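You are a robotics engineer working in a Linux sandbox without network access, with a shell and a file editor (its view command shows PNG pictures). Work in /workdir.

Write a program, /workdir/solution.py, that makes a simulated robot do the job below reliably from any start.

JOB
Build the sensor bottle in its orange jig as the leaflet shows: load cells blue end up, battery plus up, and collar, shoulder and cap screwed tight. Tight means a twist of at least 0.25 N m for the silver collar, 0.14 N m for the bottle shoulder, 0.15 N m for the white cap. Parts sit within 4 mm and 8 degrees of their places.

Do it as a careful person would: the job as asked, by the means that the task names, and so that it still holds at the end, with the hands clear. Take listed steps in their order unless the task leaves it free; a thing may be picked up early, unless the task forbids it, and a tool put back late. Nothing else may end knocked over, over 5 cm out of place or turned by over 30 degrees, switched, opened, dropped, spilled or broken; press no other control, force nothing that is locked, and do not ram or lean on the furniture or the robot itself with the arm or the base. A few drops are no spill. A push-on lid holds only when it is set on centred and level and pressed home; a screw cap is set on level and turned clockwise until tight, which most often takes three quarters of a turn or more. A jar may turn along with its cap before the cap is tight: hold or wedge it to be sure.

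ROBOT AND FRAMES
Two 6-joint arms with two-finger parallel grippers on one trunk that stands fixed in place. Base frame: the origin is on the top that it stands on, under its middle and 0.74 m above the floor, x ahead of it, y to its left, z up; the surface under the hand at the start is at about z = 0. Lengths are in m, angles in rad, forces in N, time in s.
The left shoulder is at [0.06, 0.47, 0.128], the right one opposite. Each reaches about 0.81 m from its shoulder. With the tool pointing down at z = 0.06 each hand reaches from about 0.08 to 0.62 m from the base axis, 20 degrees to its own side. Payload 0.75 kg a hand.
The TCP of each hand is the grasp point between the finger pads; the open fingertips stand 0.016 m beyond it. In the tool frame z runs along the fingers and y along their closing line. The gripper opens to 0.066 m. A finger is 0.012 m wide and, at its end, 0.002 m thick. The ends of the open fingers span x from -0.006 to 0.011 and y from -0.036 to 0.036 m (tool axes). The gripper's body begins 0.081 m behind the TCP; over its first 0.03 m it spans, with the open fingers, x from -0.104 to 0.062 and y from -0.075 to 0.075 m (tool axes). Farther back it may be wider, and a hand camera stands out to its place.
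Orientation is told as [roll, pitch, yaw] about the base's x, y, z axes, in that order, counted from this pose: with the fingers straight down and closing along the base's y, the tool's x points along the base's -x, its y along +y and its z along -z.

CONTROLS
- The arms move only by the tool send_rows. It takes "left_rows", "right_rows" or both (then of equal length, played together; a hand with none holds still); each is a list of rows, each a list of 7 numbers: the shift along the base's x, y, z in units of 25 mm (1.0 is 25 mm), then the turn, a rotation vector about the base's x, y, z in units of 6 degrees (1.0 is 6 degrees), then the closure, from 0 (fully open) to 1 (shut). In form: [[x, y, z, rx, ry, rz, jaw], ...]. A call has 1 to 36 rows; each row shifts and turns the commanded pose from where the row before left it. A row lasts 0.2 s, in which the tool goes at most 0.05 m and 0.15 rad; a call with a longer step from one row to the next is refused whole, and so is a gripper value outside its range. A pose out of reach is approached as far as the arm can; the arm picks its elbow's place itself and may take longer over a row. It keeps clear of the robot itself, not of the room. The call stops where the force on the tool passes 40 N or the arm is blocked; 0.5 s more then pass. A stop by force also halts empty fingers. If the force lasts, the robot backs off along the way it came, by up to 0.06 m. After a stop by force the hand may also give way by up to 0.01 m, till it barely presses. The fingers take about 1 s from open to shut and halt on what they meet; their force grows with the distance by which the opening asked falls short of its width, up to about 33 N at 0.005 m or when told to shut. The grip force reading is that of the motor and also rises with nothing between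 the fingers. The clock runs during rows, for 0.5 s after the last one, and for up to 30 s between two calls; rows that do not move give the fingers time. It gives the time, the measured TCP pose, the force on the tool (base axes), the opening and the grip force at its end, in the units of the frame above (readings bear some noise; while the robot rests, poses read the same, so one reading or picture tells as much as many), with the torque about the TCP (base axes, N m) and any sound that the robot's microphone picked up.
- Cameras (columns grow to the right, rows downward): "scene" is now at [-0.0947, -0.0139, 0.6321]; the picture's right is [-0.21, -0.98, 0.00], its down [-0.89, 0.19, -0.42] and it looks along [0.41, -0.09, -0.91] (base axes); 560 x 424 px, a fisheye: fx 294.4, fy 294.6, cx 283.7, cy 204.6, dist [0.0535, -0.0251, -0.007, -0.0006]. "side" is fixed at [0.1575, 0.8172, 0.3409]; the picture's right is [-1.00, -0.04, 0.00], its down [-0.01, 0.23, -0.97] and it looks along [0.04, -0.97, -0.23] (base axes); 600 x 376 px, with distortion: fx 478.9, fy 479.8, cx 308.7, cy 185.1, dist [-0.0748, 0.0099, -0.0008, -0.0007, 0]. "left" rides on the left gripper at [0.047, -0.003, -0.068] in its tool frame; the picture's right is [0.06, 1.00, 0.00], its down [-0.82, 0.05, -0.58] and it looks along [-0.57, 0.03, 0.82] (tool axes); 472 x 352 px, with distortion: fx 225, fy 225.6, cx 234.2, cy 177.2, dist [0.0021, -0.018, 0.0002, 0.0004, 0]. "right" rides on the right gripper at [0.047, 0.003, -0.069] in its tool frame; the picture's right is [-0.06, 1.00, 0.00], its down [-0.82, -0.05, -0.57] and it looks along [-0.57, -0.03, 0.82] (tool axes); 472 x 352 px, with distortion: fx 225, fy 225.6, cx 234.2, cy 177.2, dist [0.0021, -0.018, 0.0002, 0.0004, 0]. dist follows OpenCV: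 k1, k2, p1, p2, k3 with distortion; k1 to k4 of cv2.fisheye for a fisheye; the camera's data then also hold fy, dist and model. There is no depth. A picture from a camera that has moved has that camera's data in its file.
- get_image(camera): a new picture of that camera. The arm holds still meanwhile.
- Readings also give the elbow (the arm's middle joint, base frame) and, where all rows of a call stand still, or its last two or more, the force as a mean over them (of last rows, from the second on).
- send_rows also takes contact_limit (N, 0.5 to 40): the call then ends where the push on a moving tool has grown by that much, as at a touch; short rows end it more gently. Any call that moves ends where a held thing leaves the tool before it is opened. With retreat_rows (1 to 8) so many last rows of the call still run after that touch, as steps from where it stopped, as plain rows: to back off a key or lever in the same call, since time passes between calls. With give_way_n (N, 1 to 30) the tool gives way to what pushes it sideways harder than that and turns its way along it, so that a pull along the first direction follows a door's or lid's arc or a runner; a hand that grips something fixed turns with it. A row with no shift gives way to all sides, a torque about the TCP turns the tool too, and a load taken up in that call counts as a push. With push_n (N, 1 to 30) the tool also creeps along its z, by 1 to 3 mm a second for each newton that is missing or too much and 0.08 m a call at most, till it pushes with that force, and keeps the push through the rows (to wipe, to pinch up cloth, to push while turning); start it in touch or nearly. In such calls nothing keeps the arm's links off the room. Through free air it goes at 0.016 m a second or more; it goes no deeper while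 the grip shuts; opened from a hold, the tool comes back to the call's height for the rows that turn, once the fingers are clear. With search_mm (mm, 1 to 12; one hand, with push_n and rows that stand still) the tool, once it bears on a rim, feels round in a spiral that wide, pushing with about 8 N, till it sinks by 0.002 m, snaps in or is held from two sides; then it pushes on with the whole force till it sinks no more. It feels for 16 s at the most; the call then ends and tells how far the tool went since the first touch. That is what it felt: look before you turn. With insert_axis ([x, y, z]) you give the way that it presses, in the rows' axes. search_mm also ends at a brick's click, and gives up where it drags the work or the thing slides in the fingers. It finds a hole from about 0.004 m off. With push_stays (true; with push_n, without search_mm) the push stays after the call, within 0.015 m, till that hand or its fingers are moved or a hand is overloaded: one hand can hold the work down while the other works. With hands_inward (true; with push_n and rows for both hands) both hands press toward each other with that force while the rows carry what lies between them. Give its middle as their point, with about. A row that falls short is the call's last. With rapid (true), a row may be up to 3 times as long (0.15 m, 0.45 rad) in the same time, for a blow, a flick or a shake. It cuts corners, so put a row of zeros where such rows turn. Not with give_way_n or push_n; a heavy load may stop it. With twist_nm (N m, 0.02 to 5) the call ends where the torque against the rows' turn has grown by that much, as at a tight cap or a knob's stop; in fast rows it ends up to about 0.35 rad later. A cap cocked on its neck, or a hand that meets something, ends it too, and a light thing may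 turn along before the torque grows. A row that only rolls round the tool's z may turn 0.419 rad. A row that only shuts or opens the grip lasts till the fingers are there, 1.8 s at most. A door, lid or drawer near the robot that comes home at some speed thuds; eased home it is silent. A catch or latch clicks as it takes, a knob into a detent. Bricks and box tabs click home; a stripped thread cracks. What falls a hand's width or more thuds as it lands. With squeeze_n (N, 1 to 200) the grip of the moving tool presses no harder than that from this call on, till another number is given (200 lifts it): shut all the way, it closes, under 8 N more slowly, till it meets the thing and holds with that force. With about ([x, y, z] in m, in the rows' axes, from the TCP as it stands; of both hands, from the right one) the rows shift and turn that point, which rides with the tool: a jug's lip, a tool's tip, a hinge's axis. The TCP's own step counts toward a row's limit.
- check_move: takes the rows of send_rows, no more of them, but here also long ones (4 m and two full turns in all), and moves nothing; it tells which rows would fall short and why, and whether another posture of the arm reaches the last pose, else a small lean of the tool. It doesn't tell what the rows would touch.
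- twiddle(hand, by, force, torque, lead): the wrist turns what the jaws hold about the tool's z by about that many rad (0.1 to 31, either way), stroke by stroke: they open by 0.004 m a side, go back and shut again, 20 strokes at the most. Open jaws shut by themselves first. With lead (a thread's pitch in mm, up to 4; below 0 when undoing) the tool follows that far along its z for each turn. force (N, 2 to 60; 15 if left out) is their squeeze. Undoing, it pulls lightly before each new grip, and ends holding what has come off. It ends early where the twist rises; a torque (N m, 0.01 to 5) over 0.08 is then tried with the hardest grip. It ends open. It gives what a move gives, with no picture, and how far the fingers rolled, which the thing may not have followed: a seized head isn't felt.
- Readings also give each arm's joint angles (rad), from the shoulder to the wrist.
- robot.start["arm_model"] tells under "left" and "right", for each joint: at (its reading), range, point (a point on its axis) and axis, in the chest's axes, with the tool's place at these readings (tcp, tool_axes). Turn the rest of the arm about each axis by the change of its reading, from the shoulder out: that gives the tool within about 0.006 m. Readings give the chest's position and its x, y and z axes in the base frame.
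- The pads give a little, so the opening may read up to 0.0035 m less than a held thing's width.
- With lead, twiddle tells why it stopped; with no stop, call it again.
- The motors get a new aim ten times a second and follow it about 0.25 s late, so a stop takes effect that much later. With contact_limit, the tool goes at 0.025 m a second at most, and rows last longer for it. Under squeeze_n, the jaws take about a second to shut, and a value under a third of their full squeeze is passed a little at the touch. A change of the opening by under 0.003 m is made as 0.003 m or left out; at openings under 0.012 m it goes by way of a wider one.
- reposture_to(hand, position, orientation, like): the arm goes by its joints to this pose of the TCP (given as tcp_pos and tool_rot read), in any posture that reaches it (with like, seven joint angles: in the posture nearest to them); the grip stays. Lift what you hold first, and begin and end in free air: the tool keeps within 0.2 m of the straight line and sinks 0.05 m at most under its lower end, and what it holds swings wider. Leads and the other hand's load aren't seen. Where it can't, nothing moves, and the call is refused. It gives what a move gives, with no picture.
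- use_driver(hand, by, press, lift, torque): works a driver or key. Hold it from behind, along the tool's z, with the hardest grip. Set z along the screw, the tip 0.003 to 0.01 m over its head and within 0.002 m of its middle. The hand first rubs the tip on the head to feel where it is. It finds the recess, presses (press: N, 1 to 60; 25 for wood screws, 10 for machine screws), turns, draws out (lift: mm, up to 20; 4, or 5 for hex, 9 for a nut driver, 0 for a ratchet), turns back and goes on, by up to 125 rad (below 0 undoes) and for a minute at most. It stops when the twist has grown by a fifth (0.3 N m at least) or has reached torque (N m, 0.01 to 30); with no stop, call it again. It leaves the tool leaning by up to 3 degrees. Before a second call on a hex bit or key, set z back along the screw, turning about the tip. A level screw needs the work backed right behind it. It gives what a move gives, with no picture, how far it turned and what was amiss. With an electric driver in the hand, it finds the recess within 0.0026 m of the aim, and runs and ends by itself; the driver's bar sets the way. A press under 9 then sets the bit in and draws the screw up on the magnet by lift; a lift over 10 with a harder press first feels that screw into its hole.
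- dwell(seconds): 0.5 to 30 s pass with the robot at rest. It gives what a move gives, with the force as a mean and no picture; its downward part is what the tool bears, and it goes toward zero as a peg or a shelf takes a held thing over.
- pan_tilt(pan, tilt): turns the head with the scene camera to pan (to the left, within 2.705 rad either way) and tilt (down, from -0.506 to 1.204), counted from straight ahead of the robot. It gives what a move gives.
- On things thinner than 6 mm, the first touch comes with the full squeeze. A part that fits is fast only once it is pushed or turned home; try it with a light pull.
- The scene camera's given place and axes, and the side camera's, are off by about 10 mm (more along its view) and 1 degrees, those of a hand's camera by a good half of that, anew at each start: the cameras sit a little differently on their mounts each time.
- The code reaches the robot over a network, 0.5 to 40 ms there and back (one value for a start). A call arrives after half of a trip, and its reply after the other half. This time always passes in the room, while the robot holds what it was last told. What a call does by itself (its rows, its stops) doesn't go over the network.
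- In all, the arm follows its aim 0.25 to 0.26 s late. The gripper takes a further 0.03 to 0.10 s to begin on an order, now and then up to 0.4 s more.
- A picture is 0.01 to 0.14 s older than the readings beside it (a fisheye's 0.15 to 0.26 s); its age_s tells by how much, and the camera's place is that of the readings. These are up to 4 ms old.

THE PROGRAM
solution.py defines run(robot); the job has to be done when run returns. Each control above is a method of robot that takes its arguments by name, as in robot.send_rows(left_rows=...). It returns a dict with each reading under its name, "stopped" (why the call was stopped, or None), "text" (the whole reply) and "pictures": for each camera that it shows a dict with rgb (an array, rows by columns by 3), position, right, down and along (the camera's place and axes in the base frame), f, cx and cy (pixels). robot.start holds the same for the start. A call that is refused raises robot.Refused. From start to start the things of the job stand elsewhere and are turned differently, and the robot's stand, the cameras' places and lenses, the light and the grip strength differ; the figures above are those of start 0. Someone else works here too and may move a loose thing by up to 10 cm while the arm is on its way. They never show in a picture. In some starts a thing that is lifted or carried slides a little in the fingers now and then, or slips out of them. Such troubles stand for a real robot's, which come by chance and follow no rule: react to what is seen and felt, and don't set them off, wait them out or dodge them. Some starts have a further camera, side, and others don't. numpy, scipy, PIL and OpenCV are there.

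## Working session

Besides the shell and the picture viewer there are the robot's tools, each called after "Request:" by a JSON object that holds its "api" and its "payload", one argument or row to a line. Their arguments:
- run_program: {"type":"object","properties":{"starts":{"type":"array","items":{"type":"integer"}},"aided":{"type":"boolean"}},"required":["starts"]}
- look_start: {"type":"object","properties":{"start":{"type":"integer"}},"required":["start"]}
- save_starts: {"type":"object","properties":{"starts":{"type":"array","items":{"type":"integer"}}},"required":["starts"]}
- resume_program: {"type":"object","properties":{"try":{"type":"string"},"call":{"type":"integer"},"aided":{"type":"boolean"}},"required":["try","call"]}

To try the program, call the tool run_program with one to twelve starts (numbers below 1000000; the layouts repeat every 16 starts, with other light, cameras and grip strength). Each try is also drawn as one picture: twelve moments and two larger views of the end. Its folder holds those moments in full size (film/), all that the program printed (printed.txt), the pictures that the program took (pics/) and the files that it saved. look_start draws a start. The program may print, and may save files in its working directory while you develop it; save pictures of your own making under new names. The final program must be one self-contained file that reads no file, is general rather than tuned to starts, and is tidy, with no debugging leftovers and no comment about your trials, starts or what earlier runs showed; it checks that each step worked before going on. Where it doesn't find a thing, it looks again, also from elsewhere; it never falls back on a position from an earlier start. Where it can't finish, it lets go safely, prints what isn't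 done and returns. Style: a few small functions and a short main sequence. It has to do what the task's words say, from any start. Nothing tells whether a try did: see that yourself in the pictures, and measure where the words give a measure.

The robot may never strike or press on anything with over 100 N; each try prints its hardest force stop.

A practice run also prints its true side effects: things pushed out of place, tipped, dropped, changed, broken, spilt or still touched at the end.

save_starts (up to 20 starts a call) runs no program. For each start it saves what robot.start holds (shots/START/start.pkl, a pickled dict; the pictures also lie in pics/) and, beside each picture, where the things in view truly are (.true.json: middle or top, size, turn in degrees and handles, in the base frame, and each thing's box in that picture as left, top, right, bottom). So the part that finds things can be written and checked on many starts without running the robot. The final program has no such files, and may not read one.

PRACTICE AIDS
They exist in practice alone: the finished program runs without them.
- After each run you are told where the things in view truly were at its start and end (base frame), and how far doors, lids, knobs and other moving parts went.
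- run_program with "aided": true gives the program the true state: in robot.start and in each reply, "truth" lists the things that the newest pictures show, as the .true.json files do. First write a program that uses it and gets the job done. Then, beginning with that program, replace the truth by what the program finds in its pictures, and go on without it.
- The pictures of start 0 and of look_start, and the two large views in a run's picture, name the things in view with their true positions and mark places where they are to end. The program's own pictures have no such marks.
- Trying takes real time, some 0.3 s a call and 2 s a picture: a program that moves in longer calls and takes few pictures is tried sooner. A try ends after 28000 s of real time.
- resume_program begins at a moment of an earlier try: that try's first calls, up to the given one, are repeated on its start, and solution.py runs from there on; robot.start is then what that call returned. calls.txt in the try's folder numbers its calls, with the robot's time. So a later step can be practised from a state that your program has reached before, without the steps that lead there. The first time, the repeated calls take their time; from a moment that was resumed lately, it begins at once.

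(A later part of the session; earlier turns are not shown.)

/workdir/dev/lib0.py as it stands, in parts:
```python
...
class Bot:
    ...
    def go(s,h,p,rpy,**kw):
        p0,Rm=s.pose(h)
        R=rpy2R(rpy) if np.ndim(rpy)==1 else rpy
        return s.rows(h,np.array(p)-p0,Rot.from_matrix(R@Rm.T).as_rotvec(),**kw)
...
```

View /tmp/m.png

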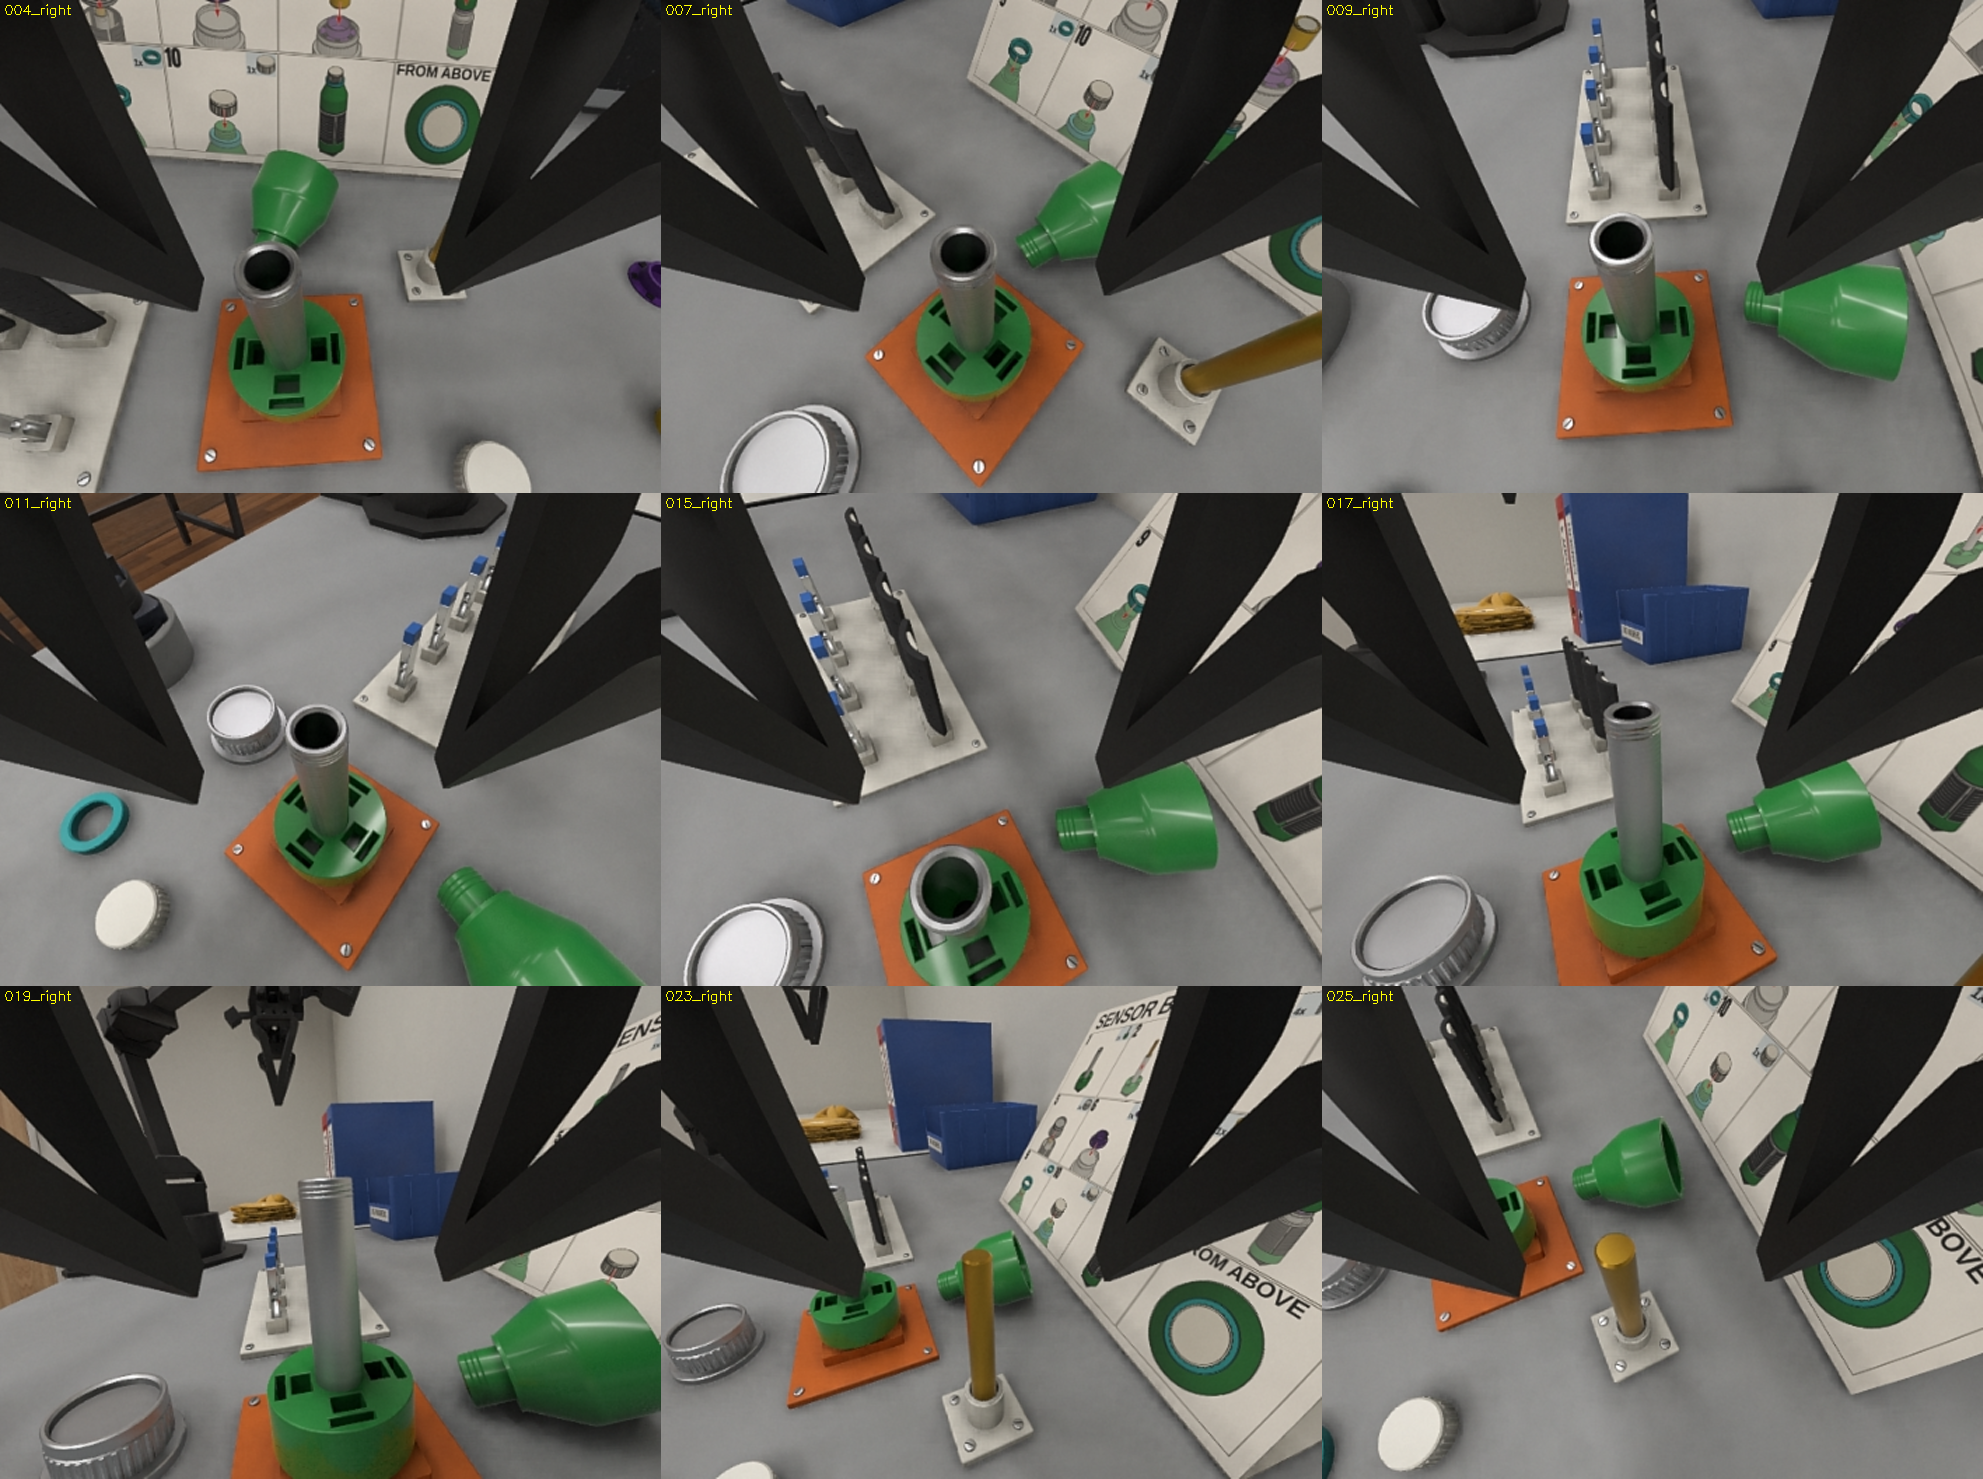

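View /tmp/m2.png

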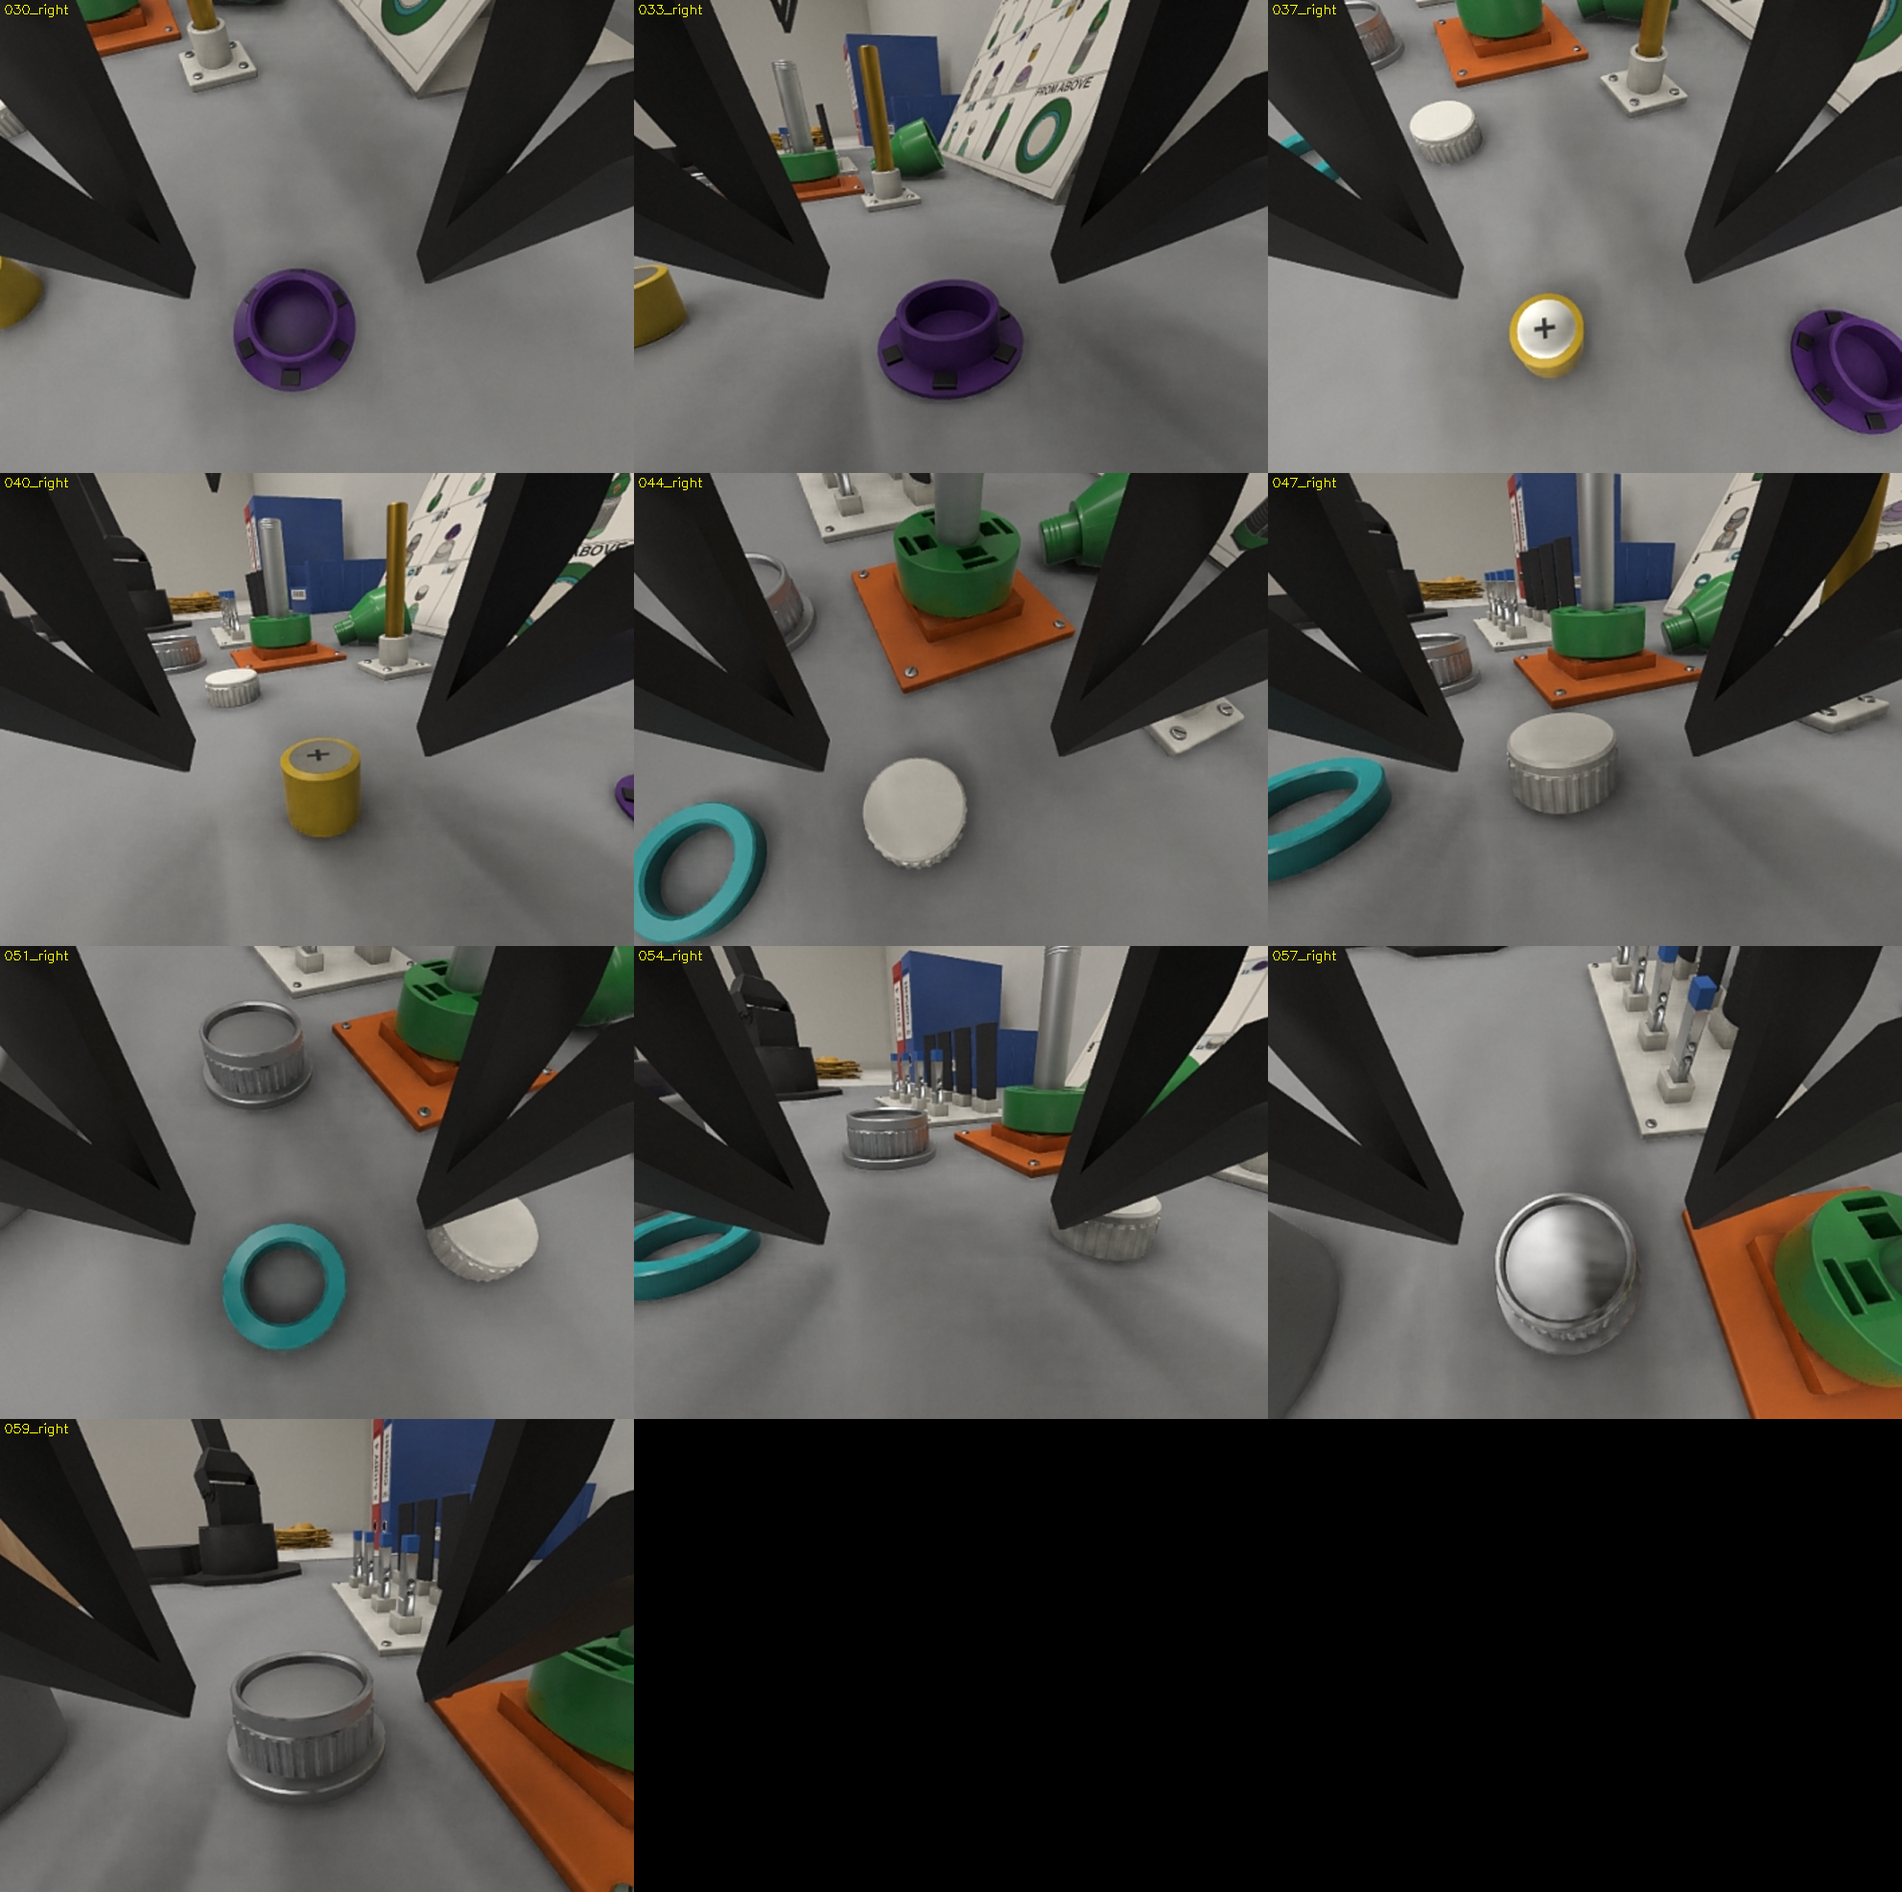

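View /tmp/m3.png

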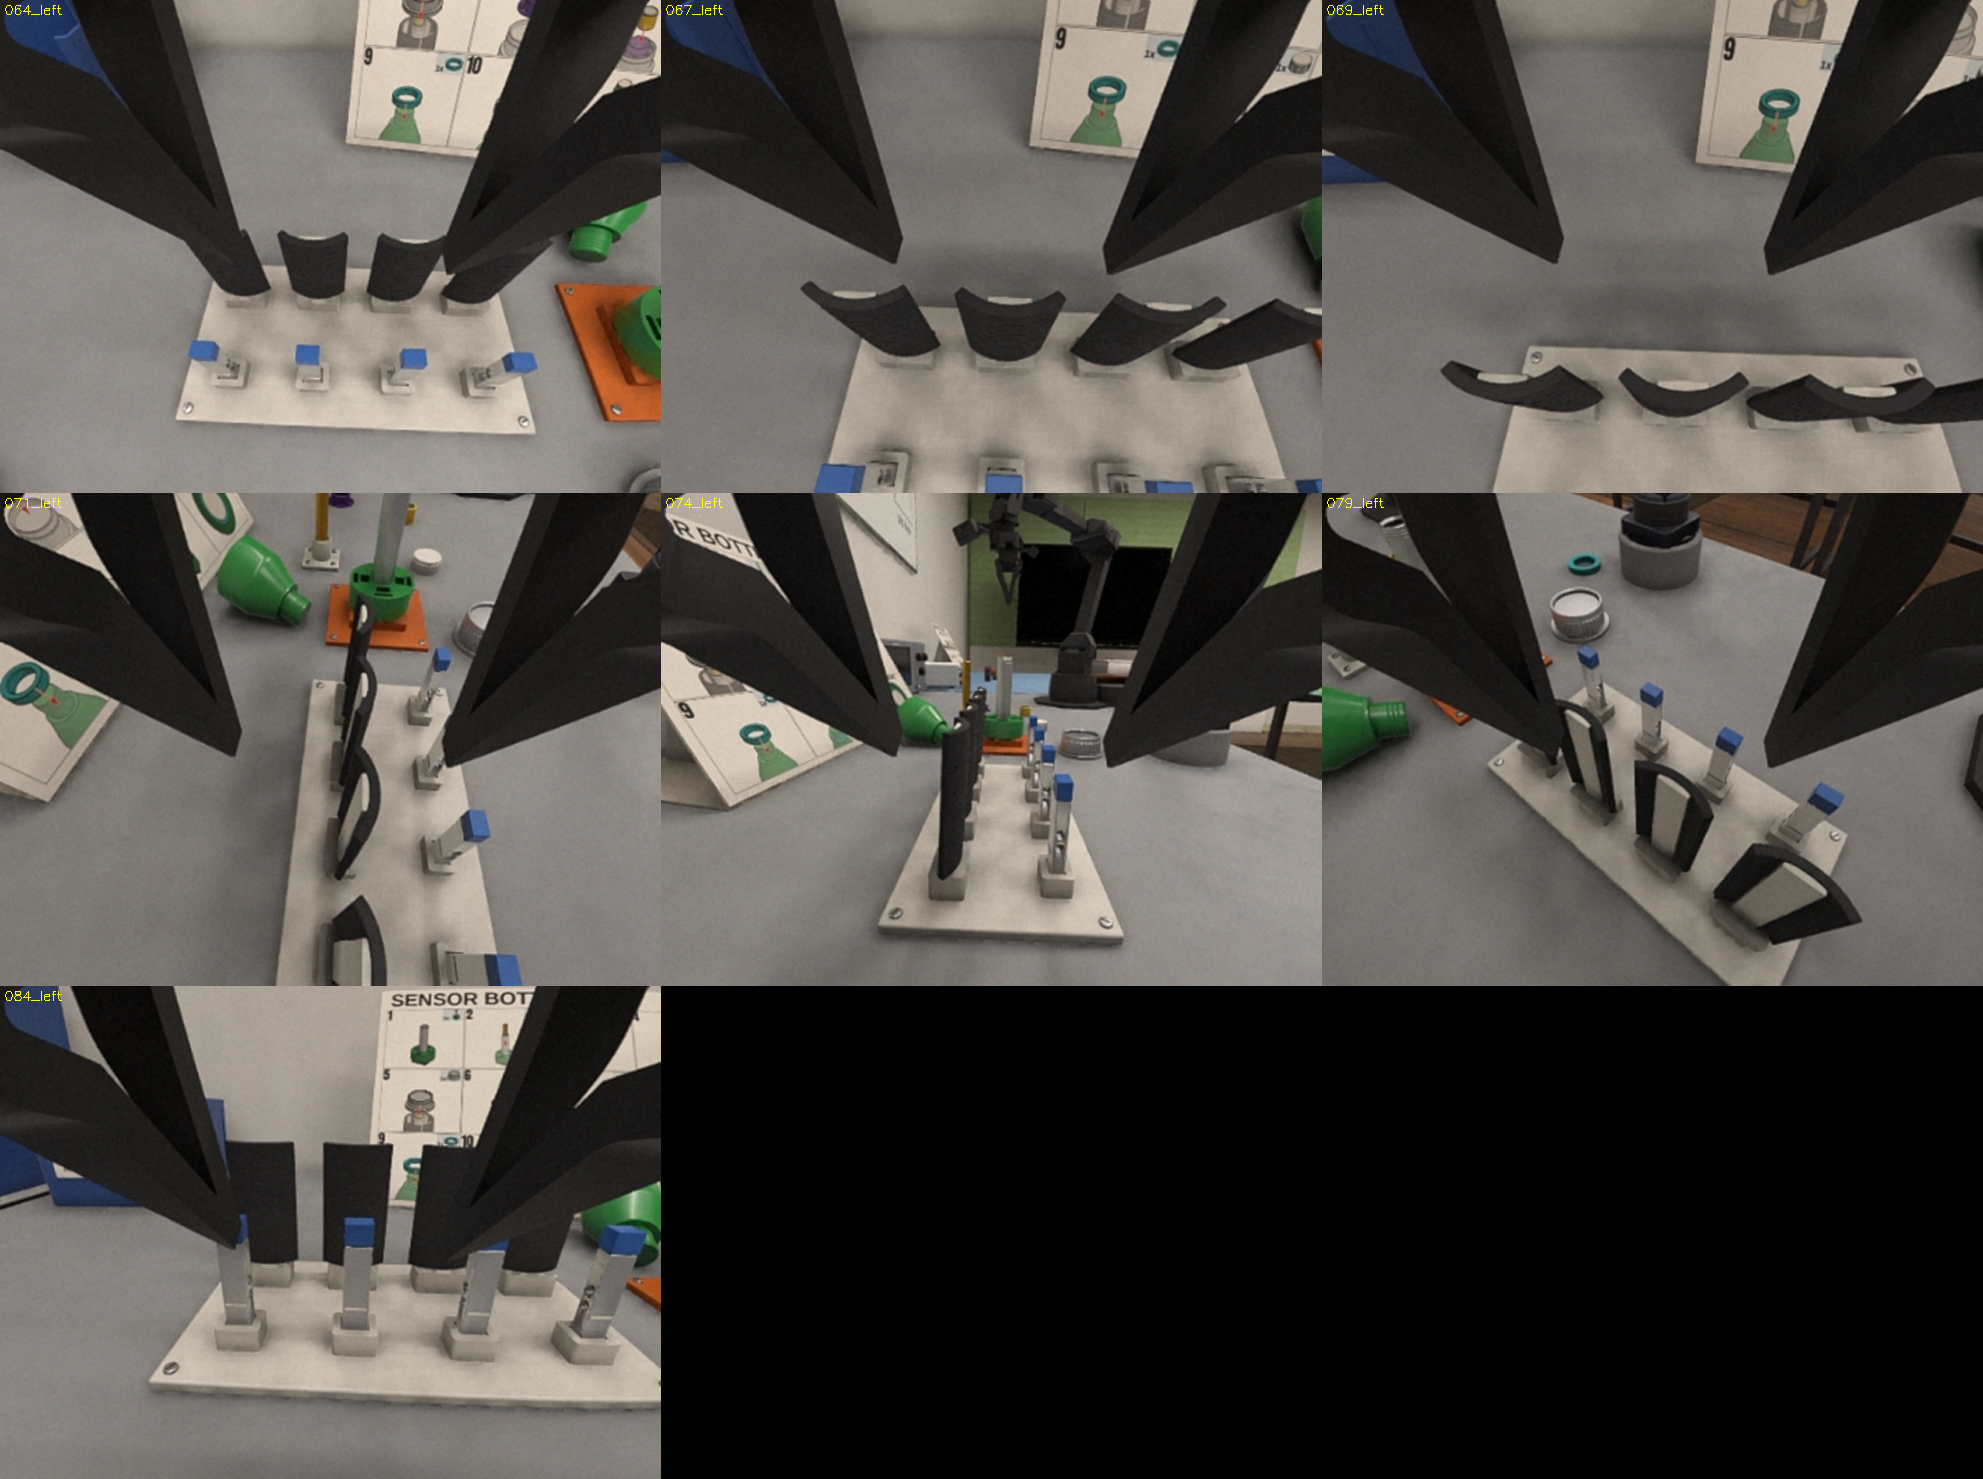

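```bash
cd /workdir; cat > dev/crop.py <<'E'
import sys,cv2,numpy as np
# crop.py out cols scale file:x0,y0,x1,y1 ...   (grid ticks in source pixel coords, no rotation)
out,cols,sc=sys.argv[1],int(sys.argv[2]),float(sys.argv[3])
ims=[]
for a in sys.argv[4:]:
    f,b=a.split(':'); x0,y0,x1,y1=map(int,b.split(','))
    im=cv2.imread(f)[y0:y1,x0:x1]
    im=(255*(im/255.)**0.7).astype(np.uint8)
    im=cv2.resize(im,None,fx=sc,fy=sc,interpolation=cv2.INTER_CUBIC)
    for x in range(-(-x0//20)*20,x1,20):
        X=int((x-x0+.5)*sc); cv2.line(im,(X,0),(X,6),(0,255,255)); cv2.putText(im,str(x),(X-10,17),0,0.35,(0,255,255),1)
    for y in range(-(-y0//20)*20,y1,20):
        Y=int((y-y0+.5)*sc); cv2.line(im,(0,Y),(6,Y),(0,255,255)); cv2.putText(im,str(y),(8,Y+4),0,0.35,(0,255,255),1)
    ims.append(im)
H=max(i.shape[0] for i in ims);W=max(i.shape[1] for i in ims)
rows=-(-len(ims)//cols)
M=np.zeros((rows*H,cols*W,3),np.uint8)
for k,i in enumerate(ims): M[k//cols*H:k//cols*H+i.shape[0],k%cols*W:k%cols*W+i.shape[1]]=i
cv2.imwrite(out,M)
E
P=runs/004_start0/pics; python3 dev/crop.py /tmp/m.png 2 4.5 $P/004_right.png:180,0,350,200 $P/019_right.png:140,0,320,220 $P/074_left.png:130,20,330,220 $P/079_left.png:70,0,280,190
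```

```text
(no output)
```

View /tmp/m.png

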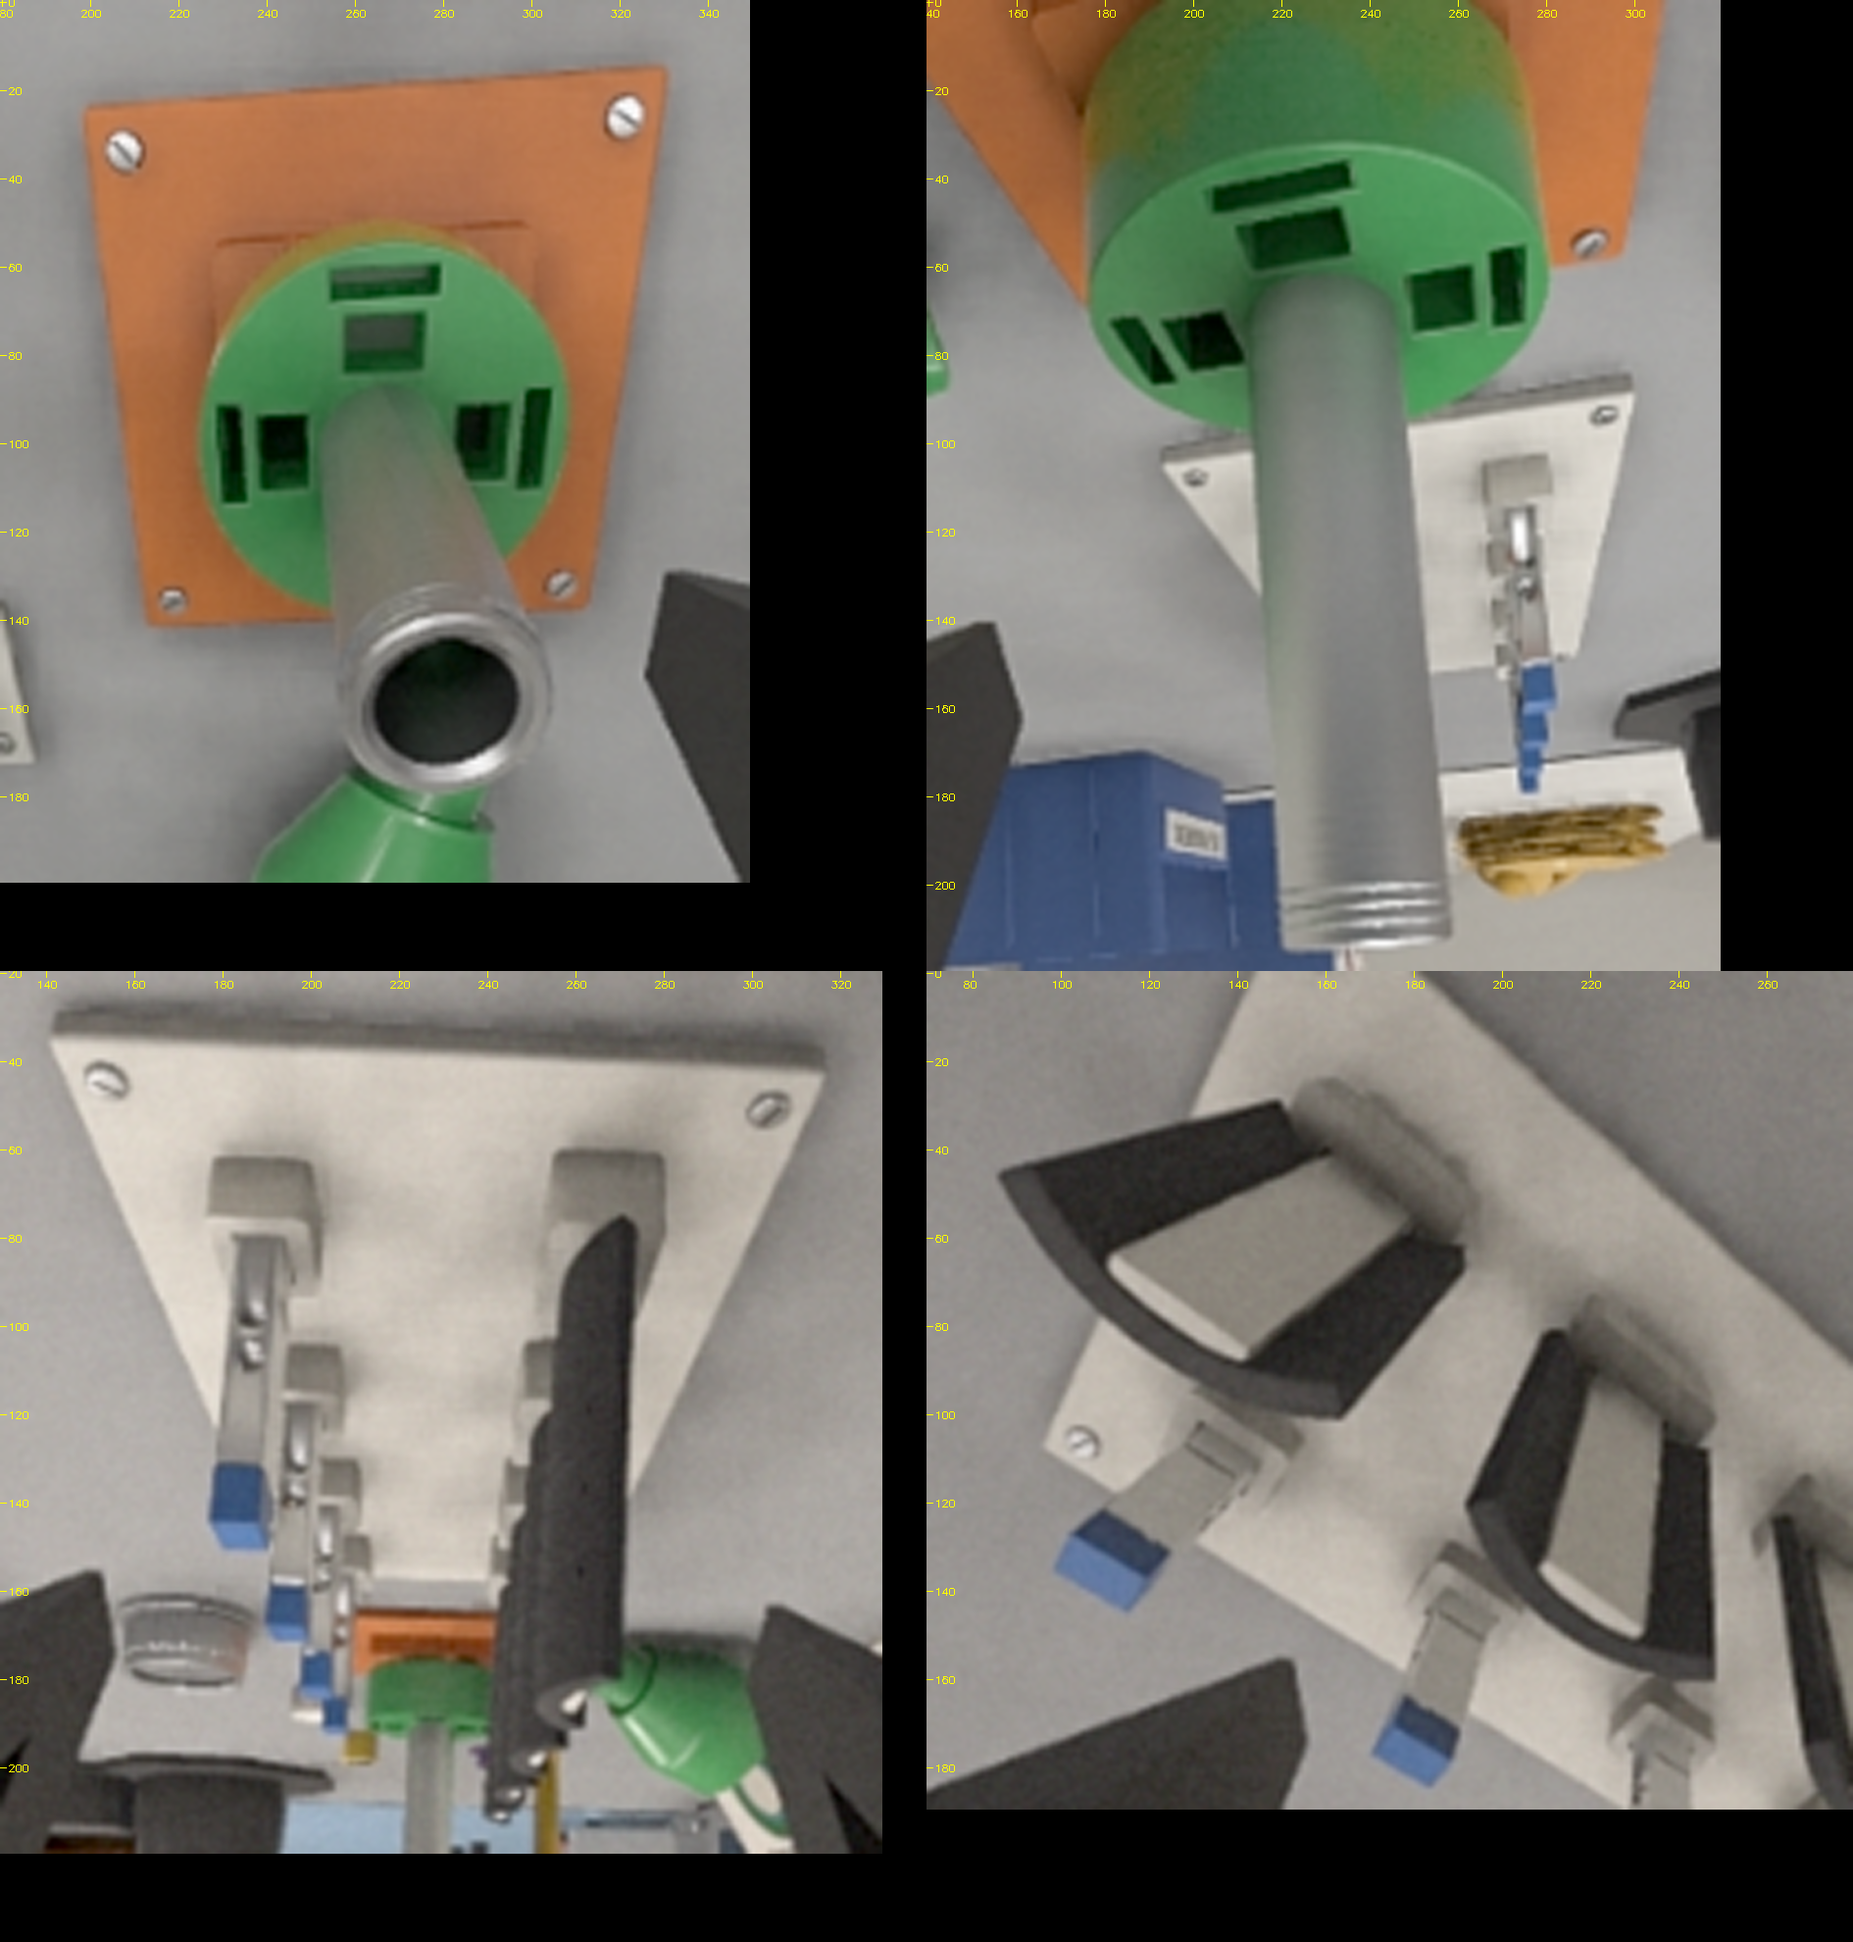

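```bash
cd /workdir; cat dev/lib0.py > solution.py; cat >> solution.py <<'E'
def run(robot):
    b=Bot(robot); h='right'
    b.go('left',[0.25,0.40,0.25],[0,0,0])
    b.go(h,[0.25,-0.05,0.17],[0,0,1.2])
    def show(tag):
        r=b.last
        print(tag,r['clock'],np.round((np.array(r[h+'_tcp_pos'])-[0.25,-0.05,0.17])*1000,1),np.round((np.array(r[h+'_tool_rot'])-[0,0,1.2])*1000),r[h+'_force'],r[h+'_joint angles'])
    show('arr')
    t=time.time()
    for i in range(3): b.rows(h,[0,0,0],[0,0,0]); show('zero')
    for ax in range(3):
        for sg,n in ((1,8),(-1,16),(1,8)):
            for i in range(n):
                d=np.zeros(3); d[ax]=sg*0.001
                b.rows(h,d,[0,0,0]); show('xyz'[ax]+str(sg))
    print(time.time()-t)
E
```

```text
(no output)
```

Request:
{"api": "run_program", "payload": {
  "starts": [0]
}}

```text
start 0: the program ran to its end; ended at 79 s after 101 calls; force stops 0; side effects: none; picture: runs/005_start0/film.png
truly, at the start (base frame, m): load cell middle [0.225, 0.277, 0.038], turned 0.0 degrees; black grip pad middle [0.281, 0.277, 0.051], turned 180.0 degrees; load cell middle [0.225, 0.222, 0.038], turned 0.0 degrees; black grip pad middle [0.281, 0.222, 0.051], turned 180.0 degrees; load cell middle [0.225, 0.167, 0.038], turned 0.0 degrees; black grip pad middle [0.281, 0.167, 0.051], turned 180.0 degrees; load cell middle [0.225, 0.112, 0.038], turned 0.0 degrees; black grip pad middle [0.281, 0.112, 0.051], turned 180.0 degrees; brass weight middle [0.32, -0.125, 0.062], turned -90.0 degrees; purple sensor board middle [0.304, -0.31, 0.007], turned -175.0 degrees; yellow battery middle [0.205, -0.256, 0.011], turned 74.0 degrees; teal light ring middle [0.118, -0.112, 0.005], turned 55.0 degrees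; silver collar middle [0.147, 0.007, 0.015], turned 7.0 degrees; bottle shoulder middle [0.362, -0.014, 0.025], turned 66.0 degrees; white cap middle [0.192, -0.125, 0.009], turned -129.0 degrees; bottle frame middle [0.255, -0.02, 0.066], turned -90.0 degrees
truly, at the end (base frame, m): load cell middle [0.225, 0.277, 0.038], turned 0.0 degrees; black grip pad middle [0.281, 0.277, 0.051], turned 180.0 degrees; load cell middle [0.225, 0.222, 0.038], turned 0.0 degrees; black grip pad middle [0.281, 0.222, 0.051], turned 180.0 degrees; load cell middle [0.225, 0.167, 0.038], turned 0.0 degrees; black grip pad middle [0.281, 0.167, 0.051], turned 180.0 degrees; load cell middle [0.225, 0.112, 0.038], turned 0.0 degrees; black grip pad middle [0.281, 0.112, 0.051], turned 180.0 degrees; brass weight middle [0.32, -0.125, 0.062], turned -90.0 degrees; purple sensor board middle [0.304, -0.31, 0.007], turned -175.0 degrees; yellow battery middle [0.205, -0.256, 0.011], turned 74.0 degrees; teal light ring middle [0.118, -0.112, 0.005], turned 55.0 degrees; silver collar middle [0.147, 0.007, 0.015], turned 7.0 degrees; bottle shoulder middle [0.362, -0.014, 0.025], turned 66.0 degrees; white cap middle [0.192, -0.125, 0.009], turned -129.0 degrees; bottle frame middle [0.255, -0.02, 0.066], turned -90.0 degrees
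0.7] [1.133, 0.356, 0.0, 1.241, 0.023, 1.557, -0.066]
z-1 62.1 [ 0.2 -2.9 10.8] [23.  9. -1.] [-1.8, -3.2, -0.2] [1.133, 0.356, 0.0, 1.241, 0.023, 1.555, -0.066]
z-1 62.9 [ 0.4 -2.2 10.6] [23.  4. -1.] [1.1, 0.6, 1.4] [1.133, 0.356, 0.0, 1.241, 0.023, 1.55, -0.066]
z-1 63.6 [ 0.6 -1.7 10.1] [23.  2. -1.] [0.8, 1.6, 3.5] [1.134, 0.356, 0.0, 1.243, 0.023, 1.546, -0.066]
z-1 64.4 [ 0.8 -1.5  9.5] [23.  0. -1.] [1.8, 2.8, 2.6] [1.134, 0.356, 0.0, 1.244, 0.023, 1.543, -0.066]
z-1 65.1 [ 0.4 -1.7  8.1] [22.  2. -3.] [1.0, 2.3, 2.4] [1.134, 0.356, 0.0, 1.25, 0.023, 1.539, -0.066]
z-1 65.8 [ 0.7 -1.6  7.4] [22.  0. -3.] [1.4, 2.4, 2.2] [1.134, 0.356, 0.0, 1.251, 0.023, 1.536, -0.066]
z-1 66.6 [ 0.4 -1.8  5.5] [22.  3. -3.] [2.2, 3.1, 2.6] [1.134, 0.356, 0.0, 1.258, 0.023, 1.532, -0.066]
z-1 67.3 [ 0.5 -1.6  5.3] [22.  2. -3.] [1.7, 2.8, 2.9] [1.134, 0.356, 0.0, 1.258, 0.023, 1.531, -0.066]
z-1 68.1 [ 0.7 -1.4  4.8] [22.  0. -3.] [1.4, 1.8, 2.4] [1.134, 0.356, 0.0, 1.26, 0.023, 1.527, -0.066]
z-1 68.8 [ 0.8 -1.1  4. ] [23. -2. -3.] [0.4, 1.0, 3.2] [1.134, 0.358, 0.0, 1.262, 0.023, 1.522, -0.066]
z-1 69.6 [ 0.6 -1.8  1.8] [23.  0. -3.] [0.8, 2.7, 3.0] [1.134, 0.358, 0.0, 1.269, 0.023, 1.518, -0.066]
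z-1 70.3 [ 0.6 -1.8  1.6] [22.  2. -3.] [1.2, 2.1, 2.3] [1.134, 0.358, 0.0, 1.271, 0.023, 1.518, -0.066]
z-1 71.1 [ 0.6 -1.6  0.9] [22.  0. -3.] [0.7, 1.8, 3.2] [1.134, 0.358, 0.0, 1.272, 0.023, 1.515, -0.066]
z-1 71.8 [ 0.3 -1.8 -0.1] [22.  2. -3.] [0.5, 0.3, 1.7] [1.134, 0.358, 0.0, 1.276, 0.023, 1.511, -0.066]
z-1 72.6 [ 0.4 -1.6 -1.1] [22.  0. -3.] [1.7, 1.8, 2.4] [1.134, 0.358, 0.0, 1.279, 0.023, 1.508, -0.066]
z1 73.3 [ 0.3 -1.7 -1.3] [22.  2. -3.] [-0.8, -0.5, 0.7] [1.134, 0.358, 0.0, 1.279, 0.023, 1.508, -0.066]
z1 74.0 [ 0.1 -2.1 -1.3] [22.  4. -3.] [-0.9, -2.0, -0.2] [1.134, 0.358, 0.0, 1.279, 0.023, 1.511, -0.066]
z1 74.8 [-0.2 -2.3 -1.3] [23.  5. -3.] [0.1, -1.7, -0.5] [1.134, 0.358, 0.0, 1.279, 0.023, 1.513, -0.066]
z1 75.5 [-0.4 -3.4 -1.4] [22. 10. -3.] [-3.1, -6.4, -2.1] [1.134, 0.358, 0.0, 1.279, 0.023, 1.517, -0.066]
z1 76.3 [-0.5 -3.7 -1.1] [22. 12. -3.] [-3.5, -9.0, -3.7] [1.134, 0.358, 0.0, 1.278, 0.023, 1.52, -0.066]
z1 77.0 [-0.6 -3.7 -1. ] [22. 12. -3.] [-2.8, -6.4, -2.9] [1.134, 0.358, 0.0, 1.278, 0.023, 1.52, -0.066]
z1 77.8 [-0.8 -4.  -0.5] [23. 14. -3.] [-2.9, -7.7, -2.3] [1.134, 0.358, 0.0, 1.276, 0.023, 1.525, -0.066]
z1 78.5 [-0.7 -3.5  2.1] [23. 14. -1.] [-3.4, -6.8, -3.9] [1.134, 0.358, 0.0, 1.267, 0.023, 1.531, -0.066]
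38.397547006607056
```

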